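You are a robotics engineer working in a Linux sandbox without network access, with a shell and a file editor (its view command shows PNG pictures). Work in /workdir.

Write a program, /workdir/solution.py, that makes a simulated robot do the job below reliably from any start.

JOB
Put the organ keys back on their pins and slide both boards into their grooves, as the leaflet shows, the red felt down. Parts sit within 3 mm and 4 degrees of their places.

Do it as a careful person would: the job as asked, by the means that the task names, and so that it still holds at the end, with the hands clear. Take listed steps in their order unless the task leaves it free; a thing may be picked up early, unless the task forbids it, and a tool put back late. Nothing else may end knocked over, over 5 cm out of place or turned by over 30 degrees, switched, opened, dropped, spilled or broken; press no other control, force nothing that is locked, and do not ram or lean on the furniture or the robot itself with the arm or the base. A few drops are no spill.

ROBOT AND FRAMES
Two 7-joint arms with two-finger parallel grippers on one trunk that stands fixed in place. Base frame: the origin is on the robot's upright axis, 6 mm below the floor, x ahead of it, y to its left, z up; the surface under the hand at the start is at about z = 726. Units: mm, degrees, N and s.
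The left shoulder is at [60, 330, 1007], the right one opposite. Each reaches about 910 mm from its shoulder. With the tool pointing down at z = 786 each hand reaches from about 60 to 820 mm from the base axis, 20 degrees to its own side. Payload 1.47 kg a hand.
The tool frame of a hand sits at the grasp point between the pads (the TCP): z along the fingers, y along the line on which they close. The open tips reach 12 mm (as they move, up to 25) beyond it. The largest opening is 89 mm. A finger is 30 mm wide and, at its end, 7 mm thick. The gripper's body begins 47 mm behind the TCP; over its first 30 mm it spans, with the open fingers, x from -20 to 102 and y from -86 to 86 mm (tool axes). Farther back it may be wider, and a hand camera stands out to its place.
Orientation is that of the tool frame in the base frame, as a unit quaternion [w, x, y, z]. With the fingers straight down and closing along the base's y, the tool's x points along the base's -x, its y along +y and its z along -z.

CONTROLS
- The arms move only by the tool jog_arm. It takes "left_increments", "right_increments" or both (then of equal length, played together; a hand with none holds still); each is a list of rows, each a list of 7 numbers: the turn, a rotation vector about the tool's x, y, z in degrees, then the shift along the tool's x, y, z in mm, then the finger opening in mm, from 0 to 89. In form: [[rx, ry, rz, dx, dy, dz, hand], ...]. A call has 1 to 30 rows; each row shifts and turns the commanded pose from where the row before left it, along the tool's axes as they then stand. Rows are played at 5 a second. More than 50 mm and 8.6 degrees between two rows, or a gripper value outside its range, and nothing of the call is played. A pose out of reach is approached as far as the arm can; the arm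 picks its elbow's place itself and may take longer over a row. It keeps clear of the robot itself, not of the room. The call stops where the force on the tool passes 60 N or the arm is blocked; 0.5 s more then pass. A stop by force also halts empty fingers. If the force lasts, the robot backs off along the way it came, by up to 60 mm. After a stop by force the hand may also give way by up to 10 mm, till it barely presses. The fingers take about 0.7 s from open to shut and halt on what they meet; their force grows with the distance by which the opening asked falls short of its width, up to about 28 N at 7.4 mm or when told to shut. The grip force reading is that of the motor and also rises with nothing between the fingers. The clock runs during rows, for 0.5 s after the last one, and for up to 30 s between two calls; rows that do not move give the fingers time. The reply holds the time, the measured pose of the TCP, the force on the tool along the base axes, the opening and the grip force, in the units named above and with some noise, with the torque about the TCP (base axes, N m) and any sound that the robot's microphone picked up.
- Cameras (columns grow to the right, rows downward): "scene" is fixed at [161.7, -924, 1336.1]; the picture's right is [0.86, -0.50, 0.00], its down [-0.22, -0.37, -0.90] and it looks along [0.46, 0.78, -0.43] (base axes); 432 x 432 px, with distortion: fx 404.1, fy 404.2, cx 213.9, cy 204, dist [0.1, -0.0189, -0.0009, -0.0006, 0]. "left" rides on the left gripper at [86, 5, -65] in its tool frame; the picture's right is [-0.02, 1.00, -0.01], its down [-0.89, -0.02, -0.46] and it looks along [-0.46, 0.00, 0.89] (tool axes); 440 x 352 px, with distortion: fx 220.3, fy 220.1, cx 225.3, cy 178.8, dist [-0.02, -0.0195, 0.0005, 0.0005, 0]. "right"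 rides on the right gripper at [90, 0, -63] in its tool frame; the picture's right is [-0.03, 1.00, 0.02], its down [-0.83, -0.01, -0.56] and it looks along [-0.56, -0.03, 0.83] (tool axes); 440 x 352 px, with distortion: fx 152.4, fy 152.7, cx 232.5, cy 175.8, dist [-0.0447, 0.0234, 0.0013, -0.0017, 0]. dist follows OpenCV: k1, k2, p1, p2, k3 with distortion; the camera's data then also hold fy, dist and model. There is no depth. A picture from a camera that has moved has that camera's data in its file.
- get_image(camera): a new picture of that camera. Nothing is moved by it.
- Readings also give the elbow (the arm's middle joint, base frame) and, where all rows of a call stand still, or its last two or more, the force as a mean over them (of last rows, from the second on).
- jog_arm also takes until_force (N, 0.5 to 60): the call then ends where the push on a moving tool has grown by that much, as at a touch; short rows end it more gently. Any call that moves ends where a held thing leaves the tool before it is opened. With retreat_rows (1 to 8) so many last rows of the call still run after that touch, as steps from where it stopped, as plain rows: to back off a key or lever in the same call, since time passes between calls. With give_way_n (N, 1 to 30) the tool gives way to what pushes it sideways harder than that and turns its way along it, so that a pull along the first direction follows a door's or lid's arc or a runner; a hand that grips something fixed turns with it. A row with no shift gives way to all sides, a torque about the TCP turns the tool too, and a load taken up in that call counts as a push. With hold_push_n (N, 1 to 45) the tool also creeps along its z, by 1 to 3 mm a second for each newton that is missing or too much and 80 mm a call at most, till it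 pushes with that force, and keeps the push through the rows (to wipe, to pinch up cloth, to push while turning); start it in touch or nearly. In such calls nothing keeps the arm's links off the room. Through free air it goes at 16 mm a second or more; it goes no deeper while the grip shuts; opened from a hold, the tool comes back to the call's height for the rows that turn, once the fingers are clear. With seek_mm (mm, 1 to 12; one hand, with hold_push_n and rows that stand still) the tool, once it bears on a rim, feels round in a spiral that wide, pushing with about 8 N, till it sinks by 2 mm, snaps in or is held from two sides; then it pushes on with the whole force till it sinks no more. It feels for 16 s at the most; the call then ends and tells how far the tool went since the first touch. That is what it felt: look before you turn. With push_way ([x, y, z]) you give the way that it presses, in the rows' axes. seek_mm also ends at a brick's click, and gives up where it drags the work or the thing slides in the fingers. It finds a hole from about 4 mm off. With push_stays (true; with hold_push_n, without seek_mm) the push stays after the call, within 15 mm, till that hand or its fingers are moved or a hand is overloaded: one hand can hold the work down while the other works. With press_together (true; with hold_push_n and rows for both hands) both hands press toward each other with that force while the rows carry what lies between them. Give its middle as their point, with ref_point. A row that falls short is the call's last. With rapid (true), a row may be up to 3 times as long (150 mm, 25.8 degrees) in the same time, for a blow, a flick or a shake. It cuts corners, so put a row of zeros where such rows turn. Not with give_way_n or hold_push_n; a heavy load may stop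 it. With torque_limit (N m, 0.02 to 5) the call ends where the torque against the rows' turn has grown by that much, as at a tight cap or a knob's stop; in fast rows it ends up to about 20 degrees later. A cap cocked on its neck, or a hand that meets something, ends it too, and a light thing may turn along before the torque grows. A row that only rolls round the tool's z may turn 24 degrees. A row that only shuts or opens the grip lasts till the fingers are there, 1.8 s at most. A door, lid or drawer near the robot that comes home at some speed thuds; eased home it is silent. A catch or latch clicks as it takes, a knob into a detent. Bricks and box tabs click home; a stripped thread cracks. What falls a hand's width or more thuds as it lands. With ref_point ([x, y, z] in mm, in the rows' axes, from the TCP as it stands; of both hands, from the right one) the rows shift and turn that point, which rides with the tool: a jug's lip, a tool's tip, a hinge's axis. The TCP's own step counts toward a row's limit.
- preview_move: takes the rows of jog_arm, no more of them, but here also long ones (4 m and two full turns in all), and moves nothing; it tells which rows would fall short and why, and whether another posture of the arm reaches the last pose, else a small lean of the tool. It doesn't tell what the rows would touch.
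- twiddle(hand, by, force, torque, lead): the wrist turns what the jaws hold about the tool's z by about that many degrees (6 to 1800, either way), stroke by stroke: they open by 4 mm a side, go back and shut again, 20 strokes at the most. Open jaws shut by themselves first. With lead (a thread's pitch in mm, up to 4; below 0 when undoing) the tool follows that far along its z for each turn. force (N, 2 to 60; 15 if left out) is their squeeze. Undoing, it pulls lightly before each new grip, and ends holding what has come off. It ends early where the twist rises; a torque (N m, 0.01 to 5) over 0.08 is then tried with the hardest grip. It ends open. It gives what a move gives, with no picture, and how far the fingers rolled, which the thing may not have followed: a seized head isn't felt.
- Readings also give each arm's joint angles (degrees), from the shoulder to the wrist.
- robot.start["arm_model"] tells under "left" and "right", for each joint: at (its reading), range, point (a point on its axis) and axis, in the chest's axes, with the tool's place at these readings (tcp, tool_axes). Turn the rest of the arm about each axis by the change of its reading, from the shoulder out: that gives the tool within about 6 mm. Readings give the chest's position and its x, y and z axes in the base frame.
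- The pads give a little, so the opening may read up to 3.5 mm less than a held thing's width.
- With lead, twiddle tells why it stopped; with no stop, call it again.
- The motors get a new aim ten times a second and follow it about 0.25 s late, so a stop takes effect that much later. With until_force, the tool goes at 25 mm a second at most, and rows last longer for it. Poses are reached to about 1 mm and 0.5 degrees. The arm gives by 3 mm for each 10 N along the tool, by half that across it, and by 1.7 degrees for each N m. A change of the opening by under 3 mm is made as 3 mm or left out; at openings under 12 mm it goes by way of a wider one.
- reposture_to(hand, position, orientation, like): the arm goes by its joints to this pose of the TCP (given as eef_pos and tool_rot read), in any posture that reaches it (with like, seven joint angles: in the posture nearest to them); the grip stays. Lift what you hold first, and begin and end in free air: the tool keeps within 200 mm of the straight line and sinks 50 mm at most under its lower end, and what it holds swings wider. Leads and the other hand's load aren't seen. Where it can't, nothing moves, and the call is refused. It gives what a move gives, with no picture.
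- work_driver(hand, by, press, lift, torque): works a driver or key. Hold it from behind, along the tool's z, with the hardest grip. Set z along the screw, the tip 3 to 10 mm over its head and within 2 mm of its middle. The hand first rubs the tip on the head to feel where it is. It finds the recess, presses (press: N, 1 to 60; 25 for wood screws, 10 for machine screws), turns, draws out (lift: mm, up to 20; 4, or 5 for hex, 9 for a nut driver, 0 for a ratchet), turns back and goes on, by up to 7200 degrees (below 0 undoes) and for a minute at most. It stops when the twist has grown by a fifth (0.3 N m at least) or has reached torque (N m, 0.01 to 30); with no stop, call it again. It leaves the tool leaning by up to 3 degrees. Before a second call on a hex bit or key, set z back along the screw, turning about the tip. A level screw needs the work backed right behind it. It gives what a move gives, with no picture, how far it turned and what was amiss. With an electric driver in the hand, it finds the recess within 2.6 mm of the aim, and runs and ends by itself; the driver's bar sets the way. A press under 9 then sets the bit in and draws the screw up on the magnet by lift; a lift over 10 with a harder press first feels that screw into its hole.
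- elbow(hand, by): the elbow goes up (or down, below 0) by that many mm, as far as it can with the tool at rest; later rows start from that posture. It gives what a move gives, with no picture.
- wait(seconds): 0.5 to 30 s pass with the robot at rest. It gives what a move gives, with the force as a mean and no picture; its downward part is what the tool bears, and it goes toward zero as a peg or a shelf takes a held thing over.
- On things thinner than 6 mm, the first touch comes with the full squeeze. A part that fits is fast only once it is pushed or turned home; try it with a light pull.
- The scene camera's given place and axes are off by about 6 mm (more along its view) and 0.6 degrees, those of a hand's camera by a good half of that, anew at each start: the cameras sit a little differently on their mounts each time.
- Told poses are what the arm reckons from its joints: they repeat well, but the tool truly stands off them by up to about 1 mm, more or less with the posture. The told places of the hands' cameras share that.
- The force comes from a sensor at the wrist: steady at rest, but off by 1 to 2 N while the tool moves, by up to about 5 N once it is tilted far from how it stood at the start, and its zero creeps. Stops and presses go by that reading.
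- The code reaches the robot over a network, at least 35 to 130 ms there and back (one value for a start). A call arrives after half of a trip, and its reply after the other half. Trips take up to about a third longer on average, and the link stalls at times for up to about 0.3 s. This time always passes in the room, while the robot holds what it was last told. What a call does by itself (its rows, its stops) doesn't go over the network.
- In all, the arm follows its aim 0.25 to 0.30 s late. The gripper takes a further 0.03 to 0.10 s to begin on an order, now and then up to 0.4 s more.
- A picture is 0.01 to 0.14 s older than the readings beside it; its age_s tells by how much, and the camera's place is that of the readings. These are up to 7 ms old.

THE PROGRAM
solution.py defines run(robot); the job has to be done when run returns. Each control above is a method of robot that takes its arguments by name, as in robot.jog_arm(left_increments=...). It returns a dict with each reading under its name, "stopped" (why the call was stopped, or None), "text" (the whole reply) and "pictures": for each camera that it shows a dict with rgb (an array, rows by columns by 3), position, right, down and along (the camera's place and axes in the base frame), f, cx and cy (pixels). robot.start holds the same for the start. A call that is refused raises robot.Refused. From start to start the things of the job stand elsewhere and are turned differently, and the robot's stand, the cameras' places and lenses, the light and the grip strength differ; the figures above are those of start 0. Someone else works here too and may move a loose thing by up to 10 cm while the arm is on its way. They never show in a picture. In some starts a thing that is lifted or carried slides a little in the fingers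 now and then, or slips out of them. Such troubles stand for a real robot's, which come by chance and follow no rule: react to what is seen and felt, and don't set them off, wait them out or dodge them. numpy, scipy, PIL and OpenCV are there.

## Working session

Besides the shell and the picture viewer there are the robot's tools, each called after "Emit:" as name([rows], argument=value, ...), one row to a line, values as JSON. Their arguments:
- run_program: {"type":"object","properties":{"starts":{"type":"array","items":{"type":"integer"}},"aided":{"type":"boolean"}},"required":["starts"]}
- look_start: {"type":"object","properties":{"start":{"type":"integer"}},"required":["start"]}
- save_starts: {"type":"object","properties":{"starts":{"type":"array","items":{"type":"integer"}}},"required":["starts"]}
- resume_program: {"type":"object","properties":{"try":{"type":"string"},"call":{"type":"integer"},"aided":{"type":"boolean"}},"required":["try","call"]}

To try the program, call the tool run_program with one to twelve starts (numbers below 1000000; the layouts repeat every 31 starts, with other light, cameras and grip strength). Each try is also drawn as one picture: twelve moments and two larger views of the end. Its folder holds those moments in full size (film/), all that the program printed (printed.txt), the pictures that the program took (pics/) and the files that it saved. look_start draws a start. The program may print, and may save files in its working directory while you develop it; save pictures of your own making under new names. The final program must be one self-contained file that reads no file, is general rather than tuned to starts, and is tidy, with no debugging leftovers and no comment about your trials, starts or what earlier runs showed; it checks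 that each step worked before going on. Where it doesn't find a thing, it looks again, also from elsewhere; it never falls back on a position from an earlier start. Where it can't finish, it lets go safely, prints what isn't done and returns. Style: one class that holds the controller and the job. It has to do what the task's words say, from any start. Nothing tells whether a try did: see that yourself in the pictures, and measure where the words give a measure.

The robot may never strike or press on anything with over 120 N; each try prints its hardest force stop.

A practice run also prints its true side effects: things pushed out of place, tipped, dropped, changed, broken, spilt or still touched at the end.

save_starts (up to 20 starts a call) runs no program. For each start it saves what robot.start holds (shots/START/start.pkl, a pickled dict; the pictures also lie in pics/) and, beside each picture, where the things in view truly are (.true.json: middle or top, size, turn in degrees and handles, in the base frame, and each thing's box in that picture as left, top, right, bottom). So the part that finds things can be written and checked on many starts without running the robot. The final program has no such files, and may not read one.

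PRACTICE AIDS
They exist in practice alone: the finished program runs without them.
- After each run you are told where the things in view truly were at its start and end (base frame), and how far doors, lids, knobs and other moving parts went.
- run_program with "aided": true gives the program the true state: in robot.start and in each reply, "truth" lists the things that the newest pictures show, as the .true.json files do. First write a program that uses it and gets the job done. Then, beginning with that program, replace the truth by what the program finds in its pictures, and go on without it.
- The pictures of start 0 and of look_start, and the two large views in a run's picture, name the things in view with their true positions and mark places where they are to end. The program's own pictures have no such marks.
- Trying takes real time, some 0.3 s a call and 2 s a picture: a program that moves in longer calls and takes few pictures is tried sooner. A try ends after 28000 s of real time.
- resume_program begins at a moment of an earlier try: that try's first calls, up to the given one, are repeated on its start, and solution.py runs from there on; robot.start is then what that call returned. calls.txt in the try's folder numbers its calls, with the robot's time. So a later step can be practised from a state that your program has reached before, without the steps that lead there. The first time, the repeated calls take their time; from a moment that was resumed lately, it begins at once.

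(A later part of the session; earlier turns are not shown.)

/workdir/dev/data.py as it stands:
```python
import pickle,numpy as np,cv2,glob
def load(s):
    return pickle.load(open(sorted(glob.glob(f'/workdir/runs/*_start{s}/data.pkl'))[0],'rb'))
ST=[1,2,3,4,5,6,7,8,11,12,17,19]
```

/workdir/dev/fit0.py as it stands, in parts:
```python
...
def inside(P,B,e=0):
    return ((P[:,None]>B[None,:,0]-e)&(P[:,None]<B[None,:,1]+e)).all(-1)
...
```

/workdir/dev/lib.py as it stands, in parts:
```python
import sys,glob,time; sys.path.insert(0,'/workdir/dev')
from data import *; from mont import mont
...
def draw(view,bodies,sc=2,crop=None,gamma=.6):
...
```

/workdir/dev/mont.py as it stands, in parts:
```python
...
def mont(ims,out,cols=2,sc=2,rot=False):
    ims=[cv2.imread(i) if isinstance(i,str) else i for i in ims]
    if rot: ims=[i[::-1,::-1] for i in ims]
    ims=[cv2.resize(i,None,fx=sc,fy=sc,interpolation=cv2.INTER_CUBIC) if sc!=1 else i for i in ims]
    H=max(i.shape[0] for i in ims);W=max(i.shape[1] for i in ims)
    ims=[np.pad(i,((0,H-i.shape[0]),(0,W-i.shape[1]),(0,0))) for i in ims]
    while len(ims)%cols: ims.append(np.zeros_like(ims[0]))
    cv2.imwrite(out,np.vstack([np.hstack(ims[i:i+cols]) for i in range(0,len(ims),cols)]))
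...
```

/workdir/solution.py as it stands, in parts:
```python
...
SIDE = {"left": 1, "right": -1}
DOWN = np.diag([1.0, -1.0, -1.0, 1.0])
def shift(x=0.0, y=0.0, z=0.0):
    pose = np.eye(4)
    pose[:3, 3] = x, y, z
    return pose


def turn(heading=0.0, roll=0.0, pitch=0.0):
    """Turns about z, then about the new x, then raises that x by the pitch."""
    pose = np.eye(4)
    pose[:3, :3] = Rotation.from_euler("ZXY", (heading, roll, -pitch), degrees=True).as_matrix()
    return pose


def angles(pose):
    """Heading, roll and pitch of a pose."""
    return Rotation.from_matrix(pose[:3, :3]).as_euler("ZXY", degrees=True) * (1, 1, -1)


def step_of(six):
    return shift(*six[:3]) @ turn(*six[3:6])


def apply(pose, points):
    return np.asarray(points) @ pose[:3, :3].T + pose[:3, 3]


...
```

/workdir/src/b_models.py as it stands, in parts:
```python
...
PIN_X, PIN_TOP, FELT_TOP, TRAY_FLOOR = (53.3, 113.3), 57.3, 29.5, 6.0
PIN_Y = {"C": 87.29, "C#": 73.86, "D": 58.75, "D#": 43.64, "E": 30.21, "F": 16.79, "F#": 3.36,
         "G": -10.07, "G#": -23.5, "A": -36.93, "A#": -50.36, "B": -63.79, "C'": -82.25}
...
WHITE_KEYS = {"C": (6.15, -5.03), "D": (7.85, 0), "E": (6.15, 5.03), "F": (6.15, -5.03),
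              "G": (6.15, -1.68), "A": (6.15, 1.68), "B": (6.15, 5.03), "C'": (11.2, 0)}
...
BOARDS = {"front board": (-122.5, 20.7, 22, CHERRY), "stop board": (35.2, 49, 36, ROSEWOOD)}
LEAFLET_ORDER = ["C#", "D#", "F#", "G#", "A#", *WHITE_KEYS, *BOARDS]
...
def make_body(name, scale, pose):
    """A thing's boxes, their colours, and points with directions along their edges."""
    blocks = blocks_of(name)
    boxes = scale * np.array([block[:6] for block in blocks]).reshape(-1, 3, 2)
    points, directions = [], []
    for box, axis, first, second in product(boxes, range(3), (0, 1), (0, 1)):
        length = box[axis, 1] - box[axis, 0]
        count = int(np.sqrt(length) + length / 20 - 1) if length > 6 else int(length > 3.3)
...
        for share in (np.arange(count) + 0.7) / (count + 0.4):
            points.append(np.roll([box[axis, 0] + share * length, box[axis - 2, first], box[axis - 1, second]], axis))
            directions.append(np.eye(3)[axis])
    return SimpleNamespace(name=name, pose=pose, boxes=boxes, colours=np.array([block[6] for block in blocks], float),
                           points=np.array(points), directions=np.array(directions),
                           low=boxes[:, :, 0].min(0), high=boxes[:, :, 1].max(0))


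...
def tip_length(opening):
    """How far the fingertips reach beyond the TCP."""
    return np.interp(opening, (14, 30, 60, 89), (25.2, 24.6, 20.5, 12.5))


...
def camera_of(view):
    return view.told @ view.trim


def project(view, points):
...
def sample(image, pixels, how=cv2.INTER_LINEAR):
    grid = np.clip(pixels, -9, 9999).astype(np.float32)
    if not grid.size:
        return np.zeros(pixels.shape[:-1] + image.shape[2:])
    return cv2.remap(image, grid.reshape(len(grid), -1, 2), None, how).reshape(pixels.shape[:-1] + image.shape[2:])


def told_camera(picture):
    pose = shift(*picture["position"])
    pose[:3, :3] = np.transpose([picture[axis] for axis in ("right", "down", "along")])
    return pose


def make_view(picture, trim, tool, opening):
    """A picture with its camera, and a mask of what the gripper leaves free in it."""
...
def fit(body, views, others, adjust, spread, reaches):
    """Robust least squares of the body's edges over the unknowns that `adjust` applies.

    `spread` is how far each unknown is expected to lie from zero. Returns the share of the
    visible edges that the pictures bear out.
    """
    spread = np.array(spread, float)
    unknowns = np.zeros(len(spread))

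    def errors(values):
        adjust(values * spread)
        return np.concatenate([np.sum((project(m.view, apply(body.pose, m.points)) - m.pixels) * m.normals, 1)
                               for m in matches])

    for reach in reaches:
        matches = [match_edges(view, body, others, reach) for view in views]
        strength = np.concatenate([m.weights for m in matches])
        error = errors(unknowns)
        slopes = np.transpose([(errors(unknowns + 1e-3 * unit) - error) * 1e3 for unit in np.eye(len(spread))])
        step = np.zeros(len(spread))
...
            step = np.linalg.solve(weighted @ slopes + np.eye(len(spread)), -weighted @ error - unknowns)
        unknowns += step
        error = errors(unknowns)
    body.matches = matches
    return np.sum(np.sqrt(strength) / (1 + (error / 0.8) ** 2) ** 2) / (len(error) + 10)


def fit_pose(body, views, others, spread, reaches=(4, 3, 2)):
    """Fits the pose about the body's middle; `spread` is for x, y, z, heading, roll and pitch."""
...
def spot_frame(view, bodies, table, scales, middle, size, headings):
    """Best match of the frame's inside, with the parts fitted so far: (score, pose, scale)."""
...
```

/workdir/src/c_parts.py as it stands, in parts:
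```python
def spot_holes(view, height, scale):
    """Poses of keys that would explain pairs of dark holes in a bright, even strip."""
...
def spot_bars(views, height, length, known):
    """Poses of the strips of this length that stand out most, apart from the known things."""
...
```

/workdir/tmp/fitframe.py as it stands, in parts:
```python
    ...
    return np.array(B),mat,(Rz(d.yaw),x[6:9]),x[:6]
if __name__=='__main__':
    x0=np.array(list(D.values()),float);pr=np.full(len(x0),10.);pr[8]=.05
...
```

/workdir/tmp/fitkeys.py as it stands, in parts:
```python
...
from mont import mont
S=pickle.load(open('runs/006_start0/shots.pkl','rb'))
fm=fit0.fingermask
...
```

View /workdir/tmp/a.png

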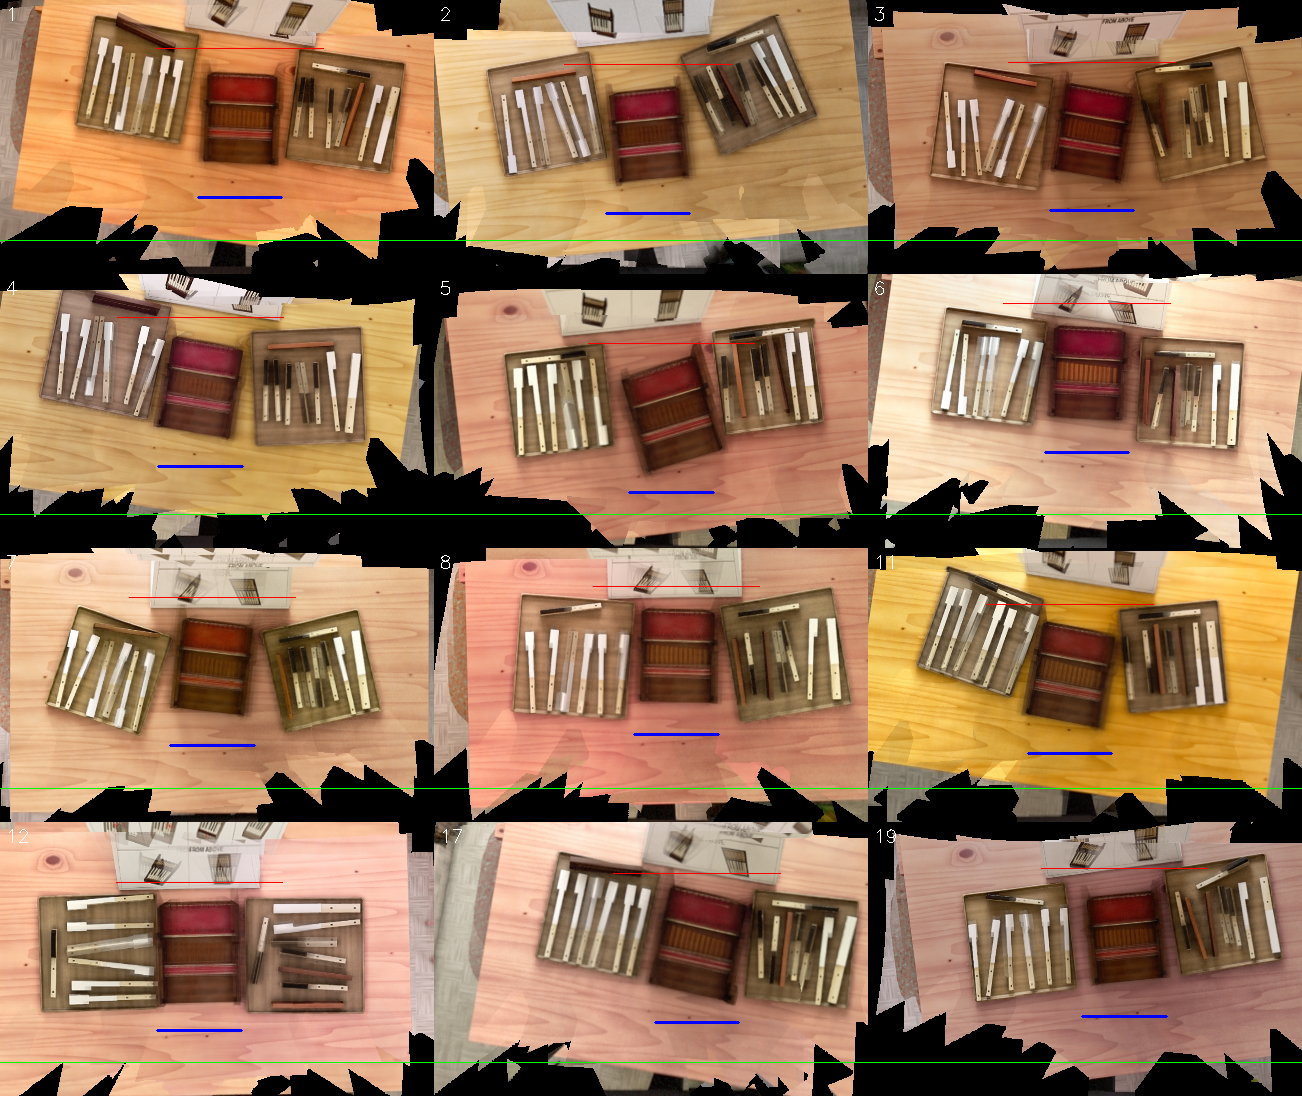

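```bash
cd /workdir && python3 - <<'E'
s=open('src/b_models.py').read()
s=s.replace('''        for _ in range(12):
            weighted = slopes.T * strength / (1 + ((error + slopes @ step) / (0.25 * reach)) ** 2) ** 1.5''','''        for width in reach * np.geomspace(0.8, 0.25, 12):
            weighted = slopes.T * strength / (1 + ((error + slopes @ step) / width) ** 2) ** 1.5''')
s=s.replace('''        count = int(np.sqrt(length) + length / 20 - 1) if length > 6 else int(length > 3.3)
''','''        count = int(np.sqrt(length) + length / 20 - 1) if length > 6 else int(length > 3.3)
        count += 3 * (axis == 1 and length > 6 and name != "frame")
''')
open('src/b_models.py','w').write(s)
E
cat >> src/c_parts.py <<'E'


def best_views(views, body, count):
    """The views that show most of the body, from near."""
    points = apply(body.pose, body.points)
    return sorted(views, key=lambda view: -sample(view.free, project(view, points)).mean() ** 2
                  / norm(camera_of(view)[:3, 3] - body.pose[:3, 3]))[:count]


# ---------------------------------------------------------------- the arms

def six_of(tool):
    """A tool pose as x, y, z, heading, roll, pitch; all angles zero is straight down, camera ahead."""
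    return np.r_[tool[:3, 3], angles(tool @ DOWN)]


def from_shoulder(hand, point):
    return point - (60, 330 * SIDE[hand], 1007)


def spare_reach(hand, tool):
    wrist = from_shoulder(hand, apply(tool, (0, 0, -247)))
    along = wrist @ tool[:3, 2]
    return 648 - np.hypot(along, norm(wrist - along * tool[:3, 2]) - 76)


def within_reach(hand, tool):
    """The pose, drawn toward the shoulder if the arm would fall short of it."""
    for _ in range(200):
        if spare_reach(hand, tool) < 5:
            away = from_shoulder(hand, tool[:3, 3])[:2]
            tool = shift(*-3 * away / norm(away)) @ tool
    return tool


def strain(hand, tool):
    """A cost for stretching the arm and twisting its wrist; infinite beyond their limits."""
    away, spare = from_shoulder(hand, tool[:3, 3]), spare_reach(hand, tool)
    twist = abs(np.degrees(np.arctan2(tool[1, 0], tool[0, 0]) - np.arctan2(away[1], away[0])))
    if spare < 8 or twist > 145:
        return np.inf
    return max(35 - spare, 0) / 8 + max(twist - 110, 0) / 15


def finger_points(opening):
    """Points on the outside of the fingers and the gripper's body, in the tool frame."""
    half, tip = opening / 2, tip_length(opening)
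    outline = [(half + y, tip - z) for y, z in ((0, 0), (3.5, 0), (7, 0), (0, 8), (8, 8), (10, 16), (12, 25), (20, 38))]
    points = [(x, y, z) for x in (-15, -5, 5, 15) for y, z in outline + [(60, -36)]]
    points += [(x, y, -47) for x in (-20, 40, 100) for y in (0, 40)]
    return np.r_[points, np.multiply(points, (1, -1, 1))]


def clearance(points, bodies):
    """Least distance from the points to the bodies; negative if one lies inside."""
    least = np.inf
    for body in bodies:
        local = apply(inv(body.pose), points)
        local = local[np.all((local > body.low - 20) & (local < body.high + 20), 1), None]
        outside = np.maximum(body.boxes[:, :, 0] - local, local - body.boxes[:, :, 1])
        least = outside.max(2).min(initial=least)
    return least


def shape_of(name):
    """Keys of one shape can take each other's places."""
    return name if name in BOARDS else WHITE_KEYS.get(name, "black")
E
cat > src/d_job.py <<'E'


class OrganFitter:
    """Moves one arm at a time and does the job. A step that fails raises RuntimeError."""

    def __init__(self, robot):
        self.robot, self.reading = robot, robot.start
        self.hand = "left"
        self.aim = {hand: self.tool(hand) for hand in SIDE}
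        self.opening = dict.fromkeys(SIDE, 89.0)
        self.mount = {hand: inv(self.tool(hand)) @ told_camera(robot.start["pictures"][hand]) for hand in SIDE}
        self.trim = {hand: np.eye(4) for hand in SIDE}
        self.table, self.scale = 720.0, 1.0
        self.frame, self.loose, self.fitted = None, [], []
        self.held, self.grip = None, None

    # ------------------------------------------------------------ moving

    def tool(self, hand=None):
        hand = hand or self.hand
        pose = shift(*self.reading[f"{hand}_eef_pos"])
        pose[:3, :3] = Rotation.from_quat(np.roll(self.reading[f"{hand}_tool_rot"], -1)).as_matrix()
        return pose

    def width(self):
        return self.reading[f"{self.hand}_grip_width"]

    def move(self, *way, opening=None, step=40, touch=None):
        """Moves through the poses. With `touch` (N) it stops at that force and tells if it did."""
        if opening is not None:
            self.opening[self.hand] = float(opening)
        rows, now = [], self.aim[self.hand]
        for goal in way:
            start, change = six_of(now), six_of(goal) - six_of(now)
            count = int(np.ceil(max(1, norm(change[:3]) / step, np.abs(change[3:]).sum() / 8.4)))
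            for share in np.arange(1, count + 1) / count:
                before, now = now, step_of(start + share * change) @ DOWN
                row = inv(before) @ now
                rows.append([*Rotation.from_matrix(row[:3, :3]).as_rotvec(degrees=True), *row[:3, 3]])
        rows += [[0] * 6] * (touch is None)
        rows = [[*map(float, row), self.opening[self.hand]] for row in rows]
        guard = {"until_force": touch} if touch else {}
        for first in range(0, len(rows), 30):
            self.reading = self.robot.jog_arm(**{f"{self.hand}_increments": rows[first:first + 30]}, **guard)
            if self.reading["stopped"]:
                break
        stopped, short = self.reading["stopped"], norm(self.tool()[:3, 3] - now[:3, 3]) > 12
        log('  mv', self.hand[0], six_of(now), 'err', six_of(self.tool()) - six_of(now), 'w', self.width(), 'F', self.reading[f"{self.hand}_ft_force"], self.reading[f"{self.hand}_moment"], 'q', np.int32(self.reading[f"{self.hand}_joint angles"]), stopped)  #dbg
        self.aim[self.hand] = self.tool() if stopped or short else now
        if self.held and self.width() < 5:
            raise RuntimeError("the part slipped out of the fingers")
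        if (stopped and not touch) or (short and not stopped):
            raise RuntimeError(stopped or "the arm fell short of its aim")
        return bool(stopped)

    def raised(self, tool):
        """The pose above this one at which the hand and its load pass over everything."""
        return within_reach(self.hand, shift(z=max(self.table + 135 - tool[2, 3], 0)) @ tool)

    def travel(self, goal, opening=None):
        self.move(self.raised(self.aim[self.hand]), self.raised(goal), goal, opening=opening)

    def settle(self, goal, tolerance=0.35):
        """Nudges the aim until the measured pose, not just the commanded one, is the goal."""
        for gain in 1, 0.7, 0.7, 0.6, 0.6, 0.5, 0.5:
            error = six_of(goal) - six_of(self.tool())
            if np.abs(error * (1, 1, 0.5, 2, 0.5, 1)).max() < tolerance:
                break
            self.move(step_of(six_of(self.aim[self.hand]) + gain * error) @ DOWN, step=6)

    def lower(self, depth, touch, step):
        """Goes straight down and tells if something was touched on the way."""
        return self.move(shift(z=-depth) @ self.aim[self.hand], touch=touch, step=step)

    def rest_pose(self):
        return shift(430, 430 * SIDE[self.hand], 1000) @ turn(pitch=5) @ DOWN

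    def use(self, hand):
        """Makes this the working hand, with the other one out of its way."""
        if hand != self.hand:
            self.travel(self.rest_pose(), opening=89)
            self.hand = hand

    def unwind(self):
        """Brings the arm to rest in the posture that leaves its wrist the most room to turn."""
        rest = self.rest_pose()
        self.reading = self.robot.reposture_to(
            hand=self.hand, position=rest[:3, 3].tolist(), like=[0, -20, 0, 135, 0, 55, 0],
            orientation=np.roll(Rotation.from_matrix(rest[:3, :3]).as_quat(), 1).tolist())
        self.aim[self.hand] = self.tool()

    # ------------------------------------------------------------ looking

    def picture(self):
        picture = self.robot.get_image(camera=self.hand)["pictures"][self.hand]
        return make_view(picture, self.trim[self.hand], self.tool(), self.width())

    def look(self, x, y, height, heading=0.0, tilt=-5.0):
        """A picture from this height over a spot of the table."""
        camera = shift(x, y, self.table + height) @ turn(heading, 0, tilt) @ DOWN @ turn(90)
        self.travel(within_reach(self.hand, camera @ inv(self.mount[self.hand])), opening=89)
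        return self.picture()

    def scene(self, without=None):
        return [body for body in (self.frame, *self.fitted, *self.loose) if body is not without]

    def bench(self):
        """The free spot of the table in front of the frame."""
        return shift(max(self.frame.pose[0, 3] - 235, 340), self.frame.pose[1, 3], self.table)

    def calibrate(self):
        """Finds the frame, the parts' scale, the table's height and how both cameras truly sit."""
        results = []
        for hand, side in SIDE.items():
            self.use(hand)
            frame = self.frame = make_body("frame", 1, np.eye(4))
            for x, y in (580, 80), (660, -40), (600, 250):
                views = [self.look(x, side * y, 380, tilt=0)]
                score, frame.pose, scale = spot_frame(views[0], [frame], self.table, (0.96, 1.04), (660, 0), 800, range(-45, 46, 3))
                log('frame score', score)  #dbg
                if score > 0.45:
                    break
            else:
                raise RuntimeError("the key frame was not found")
            self.travel(self.bench() @ shift(z=55) @ DOWN, opening=14)
            if not self.lower(55, touch=2.5, step=1.5):
                raise RuntimeError("the table was not felt")
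            self.table = self.tool()[2, 3] - tip_length(14)
            start = shift(z=self.table - frame.pose[2, 3]) @ frame.pose
            for x, y, height, heading, tilt in ((-110, 0, 230, 0, -10), (-30, -40, 270, 60, -15),
                                                (20, 0, 190, 0, -5), (0, 50, 260, -85, -5)):
                views.append(self.look(*apply(start, (x, side * y, 0))[:2], height, angles(start)[0] + side * heading, tilt))

            def adjust(values):
                frame.pose = start @ shift(*values[:2]) @ turn(values[2]) @ np.diag([scale + values[3]] * 3 + [1])
                self.trim[hand][:] = step_of(values[4:])

            support = fit(frame, views, [], adjust, (9, 9, 3, 0.05, 3, 3, 4, 0.5, 0.5, 0.5), (12, 9, 6, 4, 3, 2, 2))
            log('calibrated', support, self.table, frame.pose[:3, 3], norm(frame.pose[:3, 0]), self.trim[hand][:3, 3], angles(self.trim[hand]))  #dbg
            if support < 0.35:
                raise RuntimeError("the key frame could not be measured")
            results.append((self.table, norm(frame.pose[:3, 0])))
        self.table, self.scale = np.mean(results, 0)
        self.frame = make_body("frame", self.scale, shift(*frame.pose[:2, 3], self.table) @ turn(angles(frame.pose / results[-1][1])[0]))

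    def missing(self):
        return [name for name in LEAFLET_ORDER if all(part.name != name for part in self.fitted)]

    def survey(self):
        """Looks over both trays and the table between them, and lists the loose parts anew."""
        x, y = self.frame.pose[:2, 3]
        groups = []
        for hand in sorted(SIDE, key=lambda hand: hand != self.hand):
            self.use(hand)
            groups.append([self.look(x + ahead, y + SIDE[hand] * aside, height) for ahead, aside, height in
                           ((-60, 210, 270), (90, 210, 250), (90, 400, 250), (-60, 400, 270))])
        views = sum(groups, [])
        self.loose = []
        floor, k = self.table + TRAY_FLOOR, self.scale
        spots = []
        for _, pose in sorted((match for view in views for match in spot_holes(view, floor + 16 * k, k)), key=lambda m: -m[0]):
            if all(norm(pose[:3, 3] - other[:3, 3]) > 8 for other in spots):
                spots.append(pose)
        self.identify([name for name in self.missing() if name not in BOARDS], views,
                      [[pose @ turn(way) @ shift(-np.mean(PIN_X) * k, 0, -16 * k) for way in (0, 180)] for pose in spots])
        self.identify([name for name in self.missing() if name in BOARDS], views,
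                      [[pose @ shift(along, 0, -11) for along in (-12, -6, 0, 6, 12)]
                       for group in groups for pose in spot_bars(group, floor + 11, 205 * k, self.scene())])

    def identify(self, names, views, sightings):
        """Shares the names out among the sightings, each a list of poses, by how well their shapes fit."""
        table = []
        for poses in sightings:
            best = {}
            for shape, name in {shape_of(name): name for name in names}.items():
                for pose in poses:
                    part = make_body(name, self.scale, pose)
                    support = fit_pose(part, best_views(views, part, 3), self.scene(), (3, 2, 0.3, 2, 0.1, 0.1), (4, 2, 2))
                    best[shape] = max(best.get(shape, (-1,)), (support, part.pose), key=lambda entry: entry[0])
            table.append([best[shape_of(name)] for name in names])
        supports = np.reshape([entry[0] for row in table for entry in row], (len(table), len(names)))
        for row, column in zip(*linear_sum_assignment(supports, maximize=True)):
            log('found', names[column], supports[row, column], table[row][column][1][:3, 3], angles(table[row][column][1]))  #dbg
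            if supports[row, column] > 0.3:
                self.loose.append(make_body(names[column], self.scale, table[row][column][1]))

    # ------------------------------------------------------------ planning

    def seat(self, name, hand):
        """Where a part belongs. Boards are alike end for end, so they face the way that suits the hand."""
        if name in BOARDS:
            x, z = BOARDS[name][:2]
            return self.frame.pose @ shift(x * self.scale, 0, z * self.scale) @ turn(-90 * SIDE[hand])
        return self.frame.pose @ shift(0, PIN_Y[name] * self.scale, FELT_TOP * self.scale)

    def thickness(self, name):
        return 2 * self.scale * WHITE_KEYS.get(name, (6.1,))[0]

    def grasps(self, part, name):
        """Ways to hold the part: (cost, tool pose on the part, opening, fit to seat it from)."""
        board, k = name in BOARDS, self.scale
        middle = 0 if board else -4 if name in WHITE_KEYS else 14
        height = part.high[2] if board else 16 * k

        def grasp(x, z, way, pitch, roll):
            lean = np.radians(abs(roll))
            opening = self.thickness(name) + 6 + 14 * np.sin(lean)
            lowest = 15 * np.sin(np.radians(abs(pitch))) * np.cos(lean) + (opening / 2 + 7) * np.sin(lean)
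            core = height - 8 * k
            beyond = min((core - z - lowest) / np.cos(lean), 8)
            hold = (shift(x, 0, core) @ turn(way, roll) @ shift(z=-beyond) @ turn(pitch=pitch) @ DOWN
                    @ shift(z=-tip_length(self.thickness(name))))
            return abs(x - middle) / 20 + abs(pitch) / 8 + abs(roll) / 4 + 6 * bool(roll), hold, opening

        tip = height - 11 if name == "front board" else 8 * k
        for x, way, pitch in product((0, -20, -40, -60) if board else (-4,), (0, 180)[:1 + board], range(0, 36, 5)):
            yield *grasp(-x if way else x, tip, way, pitch, 0), True
        for x, way, pitch, roll in product(range(-45, 76, 15), (0, 180), (-30, -15, 0, 10, 20, 30),
                                           (0, -20, 20, -30, 30, -40, 40, -50, 50)):
            yield *grasp(x, 2.5, way, pitch, roll), False

    def plan(self, name):
        """The cheapest way to take a part of this shape: to its seat, or else to the bench."""
        x, y = self.frame.pose[:2, 3]
        options = []
        for part in self.loose:
            if shape_of(part.name) != shape_of(name):
                continue
            for (cost, hold, opening, final), hand in product(self.grasps(part, name), SIDE):
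                cost += strain(hand, part.pose @ hold)
                if final:
                    cost += strain(hand, self.seat(name, hand) @ shift(z=40) @ turn(180 * (hold[0, 0] < 0)) @ hold)
                else:
                    cost += 10 + 100 * (norm(part.pose[:2, 3] - self.bench()[:2, 3]) < 30)
                if np.isfinite(cost):
                    options.append(SimpleNamespace(cost=cost, part=part, hand=hand, hold=hold, opening=opening, final=final))
        best = None
        for option in sorted(options, key=lambda option: option.cost):
            if best and best.cost <= option.cost:
                break
            points = apply(option.part.pose @ option.hold, finger_points(option.opening))
            option.room = clearance(points, self.scene(without=option.part))
            by_leaflet = points[(np.abs(points[:, 1] - y) < 250) & (points[:, 2] > self.table + 45), 0] - x - 170
            option.cost += 3 * max(3 - option.room, 0) + by_leaflet.max(initial=0) / 8
            if not best or option.cost < best.cost:
                best = option
        if not best:
            raise RuntimeError("no such part was seen within reach")
        log('plan', name, best.hand, 'final', best.final, 'cost', best.cost, 'room', best.room, six_of(best.hold), best.opening)  #dbg
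        return best

    # ------------------------------------------------------------ handling

    def pick(self, plan):
        """Checks from close by that the part is still there, and closes the fingers on it."""
        part, others = plan.part, self.scene(without=plan.part)
        self.use(plan.hand)
        views = []
        if part.name in BOARDS:
            across = (angles(part.pose)[0] + 30 * SIDE[self.hand]) % 180 - 90 - 30 * SIDE[self.hand]
            views.append(self.look(*apply(shift(*part.pose[:3, 3]) @ turn(across), (-10, 0, 0))[:2], 210, across, -10))
        self.travel(part.pose @ plan.hold @ shift(z=-45), opening=40)
        views.append(self.picture())
        before = part.pose  #dbg
        support = fit_pose(part, views, others, (3, 3, 0.3, 2, 0.2, 0.1), (8, 5, 3, 2))
        log('pick fit', support, (inv(before) @ part.pose)[:3, 3], angles(inv(before) @ part.pose)); shot(self, views[-1], 'pick')  #dbg
        if support < 0.35:
            raise RuntimeError("the part is no longer where it was")
        self.move(part.pose @ plan.hold @ shift(z=-32), opening=plan.opening, step=8)
        self.settle(part.pose @ plan.hold @ shift(z=-32), tolerance=0.7)
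        self.move(self.aim[self.hand] @ shift(z=32), touch=4, step=3)
        if (inv(self.tool()) @ part.pose @ plan.hold)[2, 3] > 3:
            raise RuntimeError("the fingers met something beside the part")
        self.move(opening=0)
        self.move()
        if abs(self.width() - self.thickness(part.name)) > 9:
            raise RuntimeError("the fingers did not close on the part")
        if part.name in BOARDS and plan.hold[0, 0] < 0:
            part.pose = part.pose @ turn(180)
        # The pads centre the part and turn it parallel to themselves.
        seen = inv(self.tool() @ DOWN) @ part.pose
        heading, _, pitch = angles(seen)
        core = np.array([0, 0, part.high[2] - 8 * self.scale if part.name in BOARDS else 8 * self.scale])
        x, _, z = apply(seen, core)
        self.grip = DOWN @ shift(x, 0, z) @ turn(180 * round(heading / 180), 0, pitch) @ shift(*-core)
        self.loose = [other for other in self.loose if other is not part]
        self.held = part
        log('grip', self.width(), self.thickness(part.name), six_of(inv(self.grip)))  #dbg
        self.move(within_reach(self.hand, shift(z=30) @ self.aim[self.hand]), step=10)

    def release(self):
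        """Opens the fingers a little and draws them off the part."""
        part, self.held = self.held, None
        part.pose = self.tool() @ self.grip
        self.move(opening=self.width() + 6)
        self.move(within_reach(self.hand, shift(z=35) @ self.aim[self.hand]), step=12)
        return part

    def set_down(self):
        """Stands the held part crosswise on the bench, where either hand can take it either way round."""
        heading = -75 * SIDE[self.hand] * np.sign(self.grip[0, 0])
        goal = self.bench() @ turn(heading) @ shift(-(self.held.low[0] + self.held.high[0]) / 2)
        self.travel(shift(z=14) @ goal @ inv(self.grip))
        shot(self, self.picture(), 'bench')  #dbg
        self.lower(18, touch=2.5, step=1.5)
        part = self.release()
        log('set down', part.pose[2, 3] - self.table)  #dbg
        part.pose[2, 3] = self.table
        self.loose.append(part)

    def check_aim(self):
        """Measures the frame and the held part in one picture, so that their errors cancel."""
        view, part = self.picture(), self.held
        part.pose = self.tool() @ self.grip
        before = part.pose  #dbg
        support = fit_pose(part, [view], self.scene(), (1, 0.5, 0.5, 0.5, 0.3, 0.5), (6, 4, 2, 2))
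        log('held fit', support, (inv(before) @ part.pose)[:3, 3], angles(inv(before) @ part.pose))  #dbg
        self.grip = inv(self.tool()) @ part.pose
        before = self.frame.pose
        support = fit_pose(self.frame, [view], [part, *self.scene(without=self.frame)], (0.5, 0.5, 0.01, 0.2, 0.01, 0.01))
        log('frame fit', support, (inv(before) @ self.frame.pose)[:3, 3], angles(inv(before) @ self.frame.pose))  #dbg
        for other in self.fitted:
            other.pose = self.frame.pose @ inv(before) @ other.pose
        shot(self, view, 'aim')  #dbg

    def insert(self, name):
        """Threads the held part onto its pins or into its grooves as far as the fingers can follow."""
        k = self.scale
        entry = k * ({"front board": 48 - 20.7, "stop board": 74 - 49}.get(name, PIN_TOP - FELT_TOP))

        def over(height):
            return self.seat(name, self.hand) @ shift(z=height) @ inv(self.grip)

        self.travel(over(entry + 12))
        for attempt in range(4):
            self.settle(over(entry + 12), tolerance=1)
            self.check_aim()
            self.settle(over(entry + 2))
            fingers = finger_points(self.width() + 3)
            end = next((height for height in np.arange(1, entry, 0.5)
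                        if clearance(apply(over(height), fingers), self.scene()) > 1), entry)
            self.lower(entry + 2 - end, touch=4, step=1)
            left = (inv(self.seat(name, self.hand)) @ self.tool() @ self.grip)
            log('insert', name, attempt, 'entry', entry, 'end', end, 'at', left[:3, 3], angles(left))  #dbg
            self.held.pose = self.tool() @ self.grip; shot(self, self.picture(), 'low')  #dbg
            if left[2, 3] < entry - 4:
                break
        else:
            raise RuntimeError("it would not go in")
        part = self.release()
        part.name, part.pose = name, self.seat(name, self.hand)
        self.fitted.append(part)
        shot(self, self.picture(), 'after')  #dbg

    def run(self):
        for self.hand in SIDE:
            self.unwind()
        self.calibrate()
        self.survey()
        for name in LEAFLET_ORDER:
            for _ in range(3):
                plan = self.plan(name)
                self.pick(plan)
                if plan.final:
                    self.insert(name)
                    break
                self.set_down()
        self.travel(self.rest_pose(), opening=89)


def run(robot):
    OrganFitter(robot).run()
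E
cat > src/z_dev.py <<'E'


import pickle, traceback, time
np.set_printoptions(precision=2, suppress=True, linewidth=250)
_S = dict(n=0, calls=0, job=None, shots=[], t=time.time())
def log(*a):
    a = [round(float(x), 2) if isinstance(x, (float, np.floating)) else ' '.join(str(x).split()).replace('[ ', '[') for x in a]
    with open('log.txt', 'a') as f: print(f"{_S['calls']}", *a, file=f)
def shot(job, view, tag):
    v = dict(vars(view)); v['rgb'] = np.uint8(v['rgb']); v['free'] = np.uint8(v['free']); v['trim'] = v['trim'].copy()
    _S['shots'].append(dict(tag=tag, call=_S['calls'], view=v, scale=job.scale, hand=job.hand, tool=job.tool(), table=job.table, nfit=len(job.fitted), held=job.held is not None,
                            bodies=[(b.name, b.pose.copy()) for b in (job.scene() if job.frame else []) + ([job.held] if job.held else [])]))
    log('shot', len(_S['shots']) - 1, tag)
class _Spy:
    def __init__(s, r): s.r = r; s.start = r.start; s.Refused = r.Refused
    def __getattr__(s, n):
        def f(**kw):
            _S['calls'] += 1; r = getattr(s.r, n)(**kw)
            extra = {k: v for k, v in r.items() if 'sound' in k or 'hear' in k or 'mic' in k}
            if extra: log('SOUND', extra)
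            return r
        return f
class _Job(OrganFitter):
    def look(s, *a, **k):
        v = super().look(*a, **k); shot(s, v, 'look'); return v
def run(robot):
    job = _Job(_Spy(robot))
    try: job.run()
    except Exception: log(traceback.format_exc()); print(traceback.format_exc()[-200:])
    log('END clock', job.reading['clock'], 'real', time.time() - _S['t'], 'cpu', time.process_time())
    pickle.dump(_S['shots'], open('shots.pkl', 'wb'))
E
cat > build.sh <<'E'
#!/bin/bash
# build.sh dev|final
cd /workdir
if [ "$1" = final ]; then cat src/[a-y]_*.py | grep -v '#dbg' > solution.py; else cat src/[a-z]_*.py > solution.py; fi
python3 -c "import solution" && wc -l solution.py
E
chmod +x build.sh; ./build.sh dev
```

```text
825 solution.py
```

Emit:
run_program(starts=[0])

```text
start 0: the program ran to its end; ended at 110 s after 51 calls; force stops 0; side effects: octave black tray is still touched; picture: runs/009_start0/film.png
truly, at the start (base frame, mm): key frame middle [617.0, -38.0, 763.0], turned -101.0 degrees; white organ key middle [686.0, 314.0, 741.0], turned 80.0 degrees; black organ key middle [629.0, -250.0, 747.0], turned 103.0 degrees; white organ key middle [670.0, 222.0, 741.0], turned 80.0 degrees; black organ key middle [620.0, -305.0, 747.0], turned 95.0 degrees; white organ key middle [640.0, -457.0, 741.0], turned 99.0 degrees; white organ key middle [669.0, 129.0, 741.0], turned 73.0 degrees; black organ key middle [633.0, -332.0, 747.0], turned 95.0 degrees; white organ key middle [697.0, 348.0, 741.0], turned 85.0 degrees; black organ key middle [821.0, 218.0, 747.0], turned -10.0 degrees; white organ key middle [661.0, 175.0, 741.0], turned 80.0 degrees; black organ key middle [655.0, -402.0, 747.0], turned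 101.0 degrees; white organ key middle [681.0, 281.0, 741.0], turned -97.0 degrees; white organ key middle [635.0, -502.0, 741.0], turned 99.0 degrees; low front board middle [768.0, -383.0, 743.0], turned 102.0 degrees; felted stop board middle [628.0, -367.0, 750.0], turned -172.0 degrees
truly, at the end (base frame, mm): key frame middle [617.0, -38.0, 763.0], turned -101.0 degrees; white organ key middle [686.0, 314.0, 741.0], turned 80.0 degrees; black organ key middle [629.0, -250.0, 746.0], turned 103.0 degrees; white organ key middle [670.0, 222.0, 741.0], turned 80.0 degrees; black organ key middle [620.0, -305.0, 746.0], turned 95.0 degrees; white organ key middle [640.0, -457.0, 741.0], turned 99.0 degrees; white organ key middle [669.0, 129.0, 741.0], turned 73.0 degrees; black organ key middle [633.0, -332.0, 746.0], turned 95.0 degrees; white organ key middle [697.0, 348.0, 741.0], turned 85.0 degrees; black organ key middle [821.0, 218.0, 747.0], turned -10.0 degrees; white organ key middle [661.0, 175.0, 741.0], turned 80.0 degrees; black organ key middle [655.0, -402.0, 746.0], turned 101.0 degrees; white organ key middle [681.0, 281.0, 741.0], turned -97.0 degrees; white organ key middle [635.0, -502.0, 741.0], turned 99.0 degrees; low front board middle [768.0, -383.0, 743.0], turned 102.0 degrees; felted stop board middle [628.0, -367.0, 750.0], turned -172.0 degrees
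self.pick(plan)
    ~~~~~~~~~^^^^^^
  File "solution.py", line 695, in pick
    raise RuntimeError("the fingers met something beside the part")
RuntimeError: the fingers met something beside the part
```

```bash
cd /workdir && grep -v -e ' mv ' -e shot runs/009_start0/log.txt | head -26; grep ' mv ' runs/009_start0/log.txt | tail -5; tail -1 runs/009_start0/log.txt; wc -l src/*
```

```text
5 frame score 0.65
15 calibrated 0.43 725.9 [617.34 -37.99 725.9 ] 1.0 [-0.16 1.49 -0.59] [0.13 -0.08 0.08]
18 frame score 0.65
28 calibrated 0.46 725.7 [616.65 -38.11 725.7 ] 1.0 [3.12 -1.59 -0.43] [-0.05 -0.06 -0.1 ]
45 found B 0.68 [673.61 277.06 732.24] [-6.74 -0. -0.05]
45 found D 0.61 [676.61 220.97 732.44] [169.55 0.01 -0.05]
45 found C# 0.55 [815.57 186.74 731.83] [79.82 -0.01 -0. ]
45 found F 0.6 [692.62 308.63 732.2 ] [169.76 0. -0.03]
45 found G 0.59 [703.93 346.37 732.12] [175.45 -0. 0. ]
45 found C 0.6 [674.38 122.9 732.19] [163.37 0.01 0.02]
45 found A 0.58 [668.58 176.33 732.42] [169.49 0.01 -0.03]
45 found D# 0.48 [660.58 -242.77 731.71] [-167.14 -0. 0.02]
45 found E 0.63 [646.23 -450.41 732.38] [-170.97 0. -0.02]
45 found F# 0.56 [687.25 -395.42 731.91] [-168.97 -0. 0.02]
45 found G# 0.52 [665.79 -328.99 731.91] [-175.1 0. 0.02]
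45 found A# 0.54 [651.89 -302.38 731.76] [-175.37 0. 0.02]
45 found C' 0.56 [642. -500.23 732.38] [-171.58 0.02 -0.02]
45 found front board 0.7 [768.25 -383.14 731.87] [102.15 -0.01 -0.01]
45 found stop board 0.65 [628.25 -366.32 731.89] [7.92 0.01 -0.02]
45 plan C# right final False cost 10.05 room 8.35 [15. 0. 27.7 180. 0. -0. ] 18.19
48 pick fit 0.52 [-0.45 -1.09 0.08] [0.33 0. 0.01]
51 Traceback (most recent call last): File "solution.py", line 822, in run try: job.run() ~~~~~~~^^ File "solution.py", line 785, in run self.pick(plan) ~~~~~~~~~^^^^^^ File "solution.py", line 695, in pick raise RuntimeError("the fingers met something beside the part") RuntimeError: the fingers met something beside the part
51 END clock 110.0 real 94.09 cpu 18.57
46 mv l [430. 430. 1000. -0. 0. 5.] err [-0.6 -1.9 1.7 -0.11 0.12 0.16] w 88.7 F [-0.1, -0.2, 0.1] [0.03, -0.02, 0.02] q [-148 29 140 133 -19 66 2] None
47 mv r [645.98 -246.11 804.41 12.86 0. -0.02] err [-0.48 -1.19 -0.71 -0.23 0.04 -0.32] w 40.1 F [0.2, 0.0, -0.2] [-0.01, 0.02, 0.0] q [-144 -39 146 96 25 52 -20] None
49 mv r [646.2 -245.02 791.5 13.18 -0. -0.03] err [-0.2 -0.88 -0.4 -0.09 0.04 -0.31] w 18.0 F [-0.1, 0.1, 0.1] [-0.01, -0.03, 0.01] q [-144 -40 147 96 26 51 -21] None
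50 mv r [646.4 -244.14 791.9 13.27 -0.04 0.28] err [-0. -0.66 -0.8 -0.17 0.07 -0.51] w 18.0 F [-0.1, -0.1, 0.0] [0.0, -0.02, 0.01] q [-144 -40 147 96 26 51 -21] None
51 mv r [646.56 -244.13 759.9 13.27 -0.04 0.28] err [-0.56 -0.97 5.1 -0.17 0.04 -0.28] w 18.0 F [-0.1, -0.1, -0.1] [0.02, -0.01, 0.01] q [-145 -43 148 96 29 48 -22] stopped in row 11 (right hand): the force on the tool changed by as much as was asked; the commanded pose now lies on the row's line, as far along as the tool got
51 END clock 110.0 real 94.09 cpu 18.57
   48 src/a_geometry.py
  249 src/b_models.py
  125 src/c_parts.py
  372 src/d_job.py
   31 src/z_dev.py
  825 total
```

```bash
cd /workdir && grep ' mv l' runs/009_start0/log.txt | sed 's/err.* q / q /' | cut -c1-110; python3 -c "
import pickle;s=pickle.load(open('shots/0/start.pkl','rb'));print(s['arm_model']['left'])"
```

```text
4 mv l [531.54 81.23 1002.82 1.38 -0.21 27.28]  q [4 -4 26 123 -19 38 46] None
6 mv l [384.72 -41.69 775. -0. 0. -0. ]  q [19 25 29 122 -20 36 63] None
7 mv l [384.72 -41.69 720. -0. 0. -0. ]  q [21 28 27 122 -22 33 64] stopped in row 17 (left hand): the force o
8 mv l [449.19 -4.19 868.61 -10.6 0.03 17.28]  q [14 9 28 129 -27 30 53] None
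10 mv l [533. -127.23 914.57 49.39 0.15 12.28]  q [38 44 17 62 -25 78 106] None
12 mv l [584.03 -32.85 823.31 -10.61 -0.09 22.28]  q [15 33 22 104 -44 30 58] None
14 mv l [638.25 63.39 893.31 -95.61 -0.09 22.28]  q [-25 51 62 87 -26 57 -60] None
16 mv l [430. 430. 1000. -0. 0. 5.]  q [-137 35 132 132 -27 69 8] None
38 mv l [499.91 173.12 903.21 1.39 -0.09 22.28]  q [-122 7 143 141 -29 26 46] None
40 mv l [649.91 173.12 883.21 1.39 -0.09 22.28]  q [-134 -22 149 113 8 25 13] None
42 mv l [649.91 363.12 883.21 1.39 -0.09 22.28]  q [-147 -19 143 118 26 25 -20] None
44 mv l [499.91 363.12 903.21 1.39 -0.09 22.28]  q [-144 15 138 149 -22 22 13] None
46 mv l [430. 430. 1000. -0. 0. 5.]  q [-148 29 140 133 -19 66 2] None
{'at': [87.32, -46.04, -58.92, 121.04, -38.09, 87.64, -139.86], 'range': [[-175.0, 175.0], [-116.0, 118.0], [-175.0, 175.0], [-3.0, 181.0], [-175.0, 175.0], [-95.0, 178.0], [-175.0, 175.0]], 'point': [[60.0, 330.0, 0.0], [60.0, 330.0, 0.0], [50.1, 540.7, 203.4], [95.9, 524.0, 222.9], [390.5, 338.7, 270.3], [390.5, 338.7, 270.3], [448.8, 289.7, 173.4]], 'axis': [[0.0, 0.0, -1.0], [0.9989, 0.0467, 0.0], [0.0336, -0.7191, -0.6941], [0.4879, 0.6179, -0.6165], [-0.7647, 0.6432, 0.0395], [0.6437, 0.7653, -0.0001], [-0.0013, 0.0012, 1.0]], 'slides': [False, False, False, False, False, False, False], 'tcp': [449.0, 289.5, 23.6], 'tool_axes': [[-1.0, -0.0013, -0.0013], [-0.0013, 1.0, -0.0012], [0.0013, -0.0012, -1.0]]}
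```

```bash
cd /workdir && python3 - <<'E'
s=open('src/d_job.py').read()
s=s.replace('''        self.move(self.aim[self.hand] @ shift(z=32), touch=4, step=3)
        if (inv(self.tool()) @ part.pose @ plan.hold)[2, 3] > 3:
            raise RuntimeError("the fingers met something beside the part")
''','''        if self.move(self.aim[self.hand] @ shift(z=32), touch=3, step=2.5):
            if (inv(self.tool()) @ part.pose @ plan.hold)[2, 3] > (3 if plan.final else 7):
                raise RuntimeError("the fingers met something beside the part")
            self.move(shift(z=1) @ self.tool())
''')
open('src/d_job.py','w').write(s)
E
./build.sh dev
cat > dev/show.py <<'E'
# show.py run idx... : overlays
import sys; sys.path.insert(0,'/workdir/dev')
from lib import *
def getrun(r): return sorted(glob.glob(f'/workdir/runs/{r}' if '_' in r else f'/workdir/runs/*_start{r}'))[-1]
def shots(r): return pickle.load(open(getrun(r)+'/shots.pkl','rb'))
def unpack(s):
    v=SimpleNamespace(**s['view']);v.rgb=np.float32(v.rgb);v.free=np.float32(v.free)
    return v,[make_body(n,s['scale'],p.copy()) for n,p in s['bodies']]
if __name__=='__main__':
    S=shots(sys.argv[1]);sc=float(sys.argv[2]);ims=[]
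    idx=[i for a in sys.argv[3:] for i in ([int(a)] if a.lstrip('-').isdigit() else [j for j,s in enumerate(S) if s['tag']==a])]
    for i in idx:
        v,B=unpack(S[i]);im=draw(v,B if sc>1 else [],sc);cv2.putText(im,f"{i} {S[i]['tag']}",(4,14),0,.5,(255,255,0));ims.append(im[:int(310*sc)])
    mont(ims,'/workdir/tmp/a.png',min(len(ims),int(1330/440/sc)),1)
E
```

```text
826 solution.py
```

Emit:
run_program(starts=[0])

```text
start 0: the program ran to its end; ended at 363 s after 201 calls; force stops 0; side effects: the hand isn't clear of octave gs; picture: runs/010_start0/film.png
truly, at the start (base frame, mm): key frame middle [617.0, -38.0, 763.0], turned -101.0 degrees; white organ key middle [686.0, 314.0, 741.0], turned 80.0 degrees; black organ key middle [629.0, -250.0, 747.0], turned 103.0 degrees; white organ key middle [670.0, 222.0, 741.0], turned 80.0 degrees; black organ key middle [620.0, -305.0, 747.0], turned 95.0 degrees; white organ key middle [640.0, -457.0, 741.0], turned 99.0 degrees; white organ key middle [669.0, 129.0, 741.0], turned 73.0 degrees; black organ key middle [633.0, -332.0, 747.0], turned 95.0 degrees; white organ key middle [697.0, 348.0, 741.0], turned 85.0 degrees; black organ key middle [821.0, 218.0, 747.0], turned -10.0 degrees; white organ key middle [661.0, 175.0, 741.0], turned 80.0 degrees; black organ key middle [655.0, -402.0, 747.0], turned 101.0 degrees; white organ key middle [681.0, 281.0, 741.0], turned -97.0 degrees; white organ key middle [635.0, -502.0, 741.0], turned 99.0 degrees; low front board middle [768.0, -383.0, 743.0], turned 102.0 degrees; felted stop board middle [628.0, -367.0, 750.0], turned -172.0 degrees
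truly, at the end (base frame, mm): key frame middle [617.0, -38.0, 763.0], turned -101.0 degrees; white organ key middle [686.0, 314.0, 741.0], turned 80.0 degrees; black organ key middle [663.0, 28.0, 770.0], turned -101.0 degrees; white organ key middle [670.0, 222.0, 741.0], turned 80.0 degrees; black organ key middle [649.0, -41.0, 770.0], turned -102.0 degrees; white organ key middle [640.0, -457.0, 741.0], turned 99.0 degrees; white organ key middle [669.0, 129.0, 741.0], turned 73.0 degrees; black organ key middle [645.0, -68.0, 770.0], turned -102.0 degrees; white organ key middle [697.0, 348.0, 741.0], turned 85.0 degrees; black organ key middle [821.0, 218.0, 747.0], turned -10.0 degrees; white organ key middle [661.0, 175.0, 741.0], turned 80.0 degrees; black organ key middle [657.0, -2.0, 770.0], turned -101.0 degrees; white organ key middle [682.0, 281.0, 741.0], turned -95.0 degrees; white organ key middle [635.0, -502.0, 741.0], turned 99.0 degrees; low front board middle [768.0, -383.0, 743.0], turned 102.0 degrees; felted stop board middle [628.0, -367.0, 750.0], turned -172.0 degrees
self.pick(plan)
    ~~~~~~~~~^^^^^^
  File "solution.py", line 695, in pick
    raise RuntimeError("the fingers met something beside the part")
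RuntimeError: the fingers met something beside the part
```

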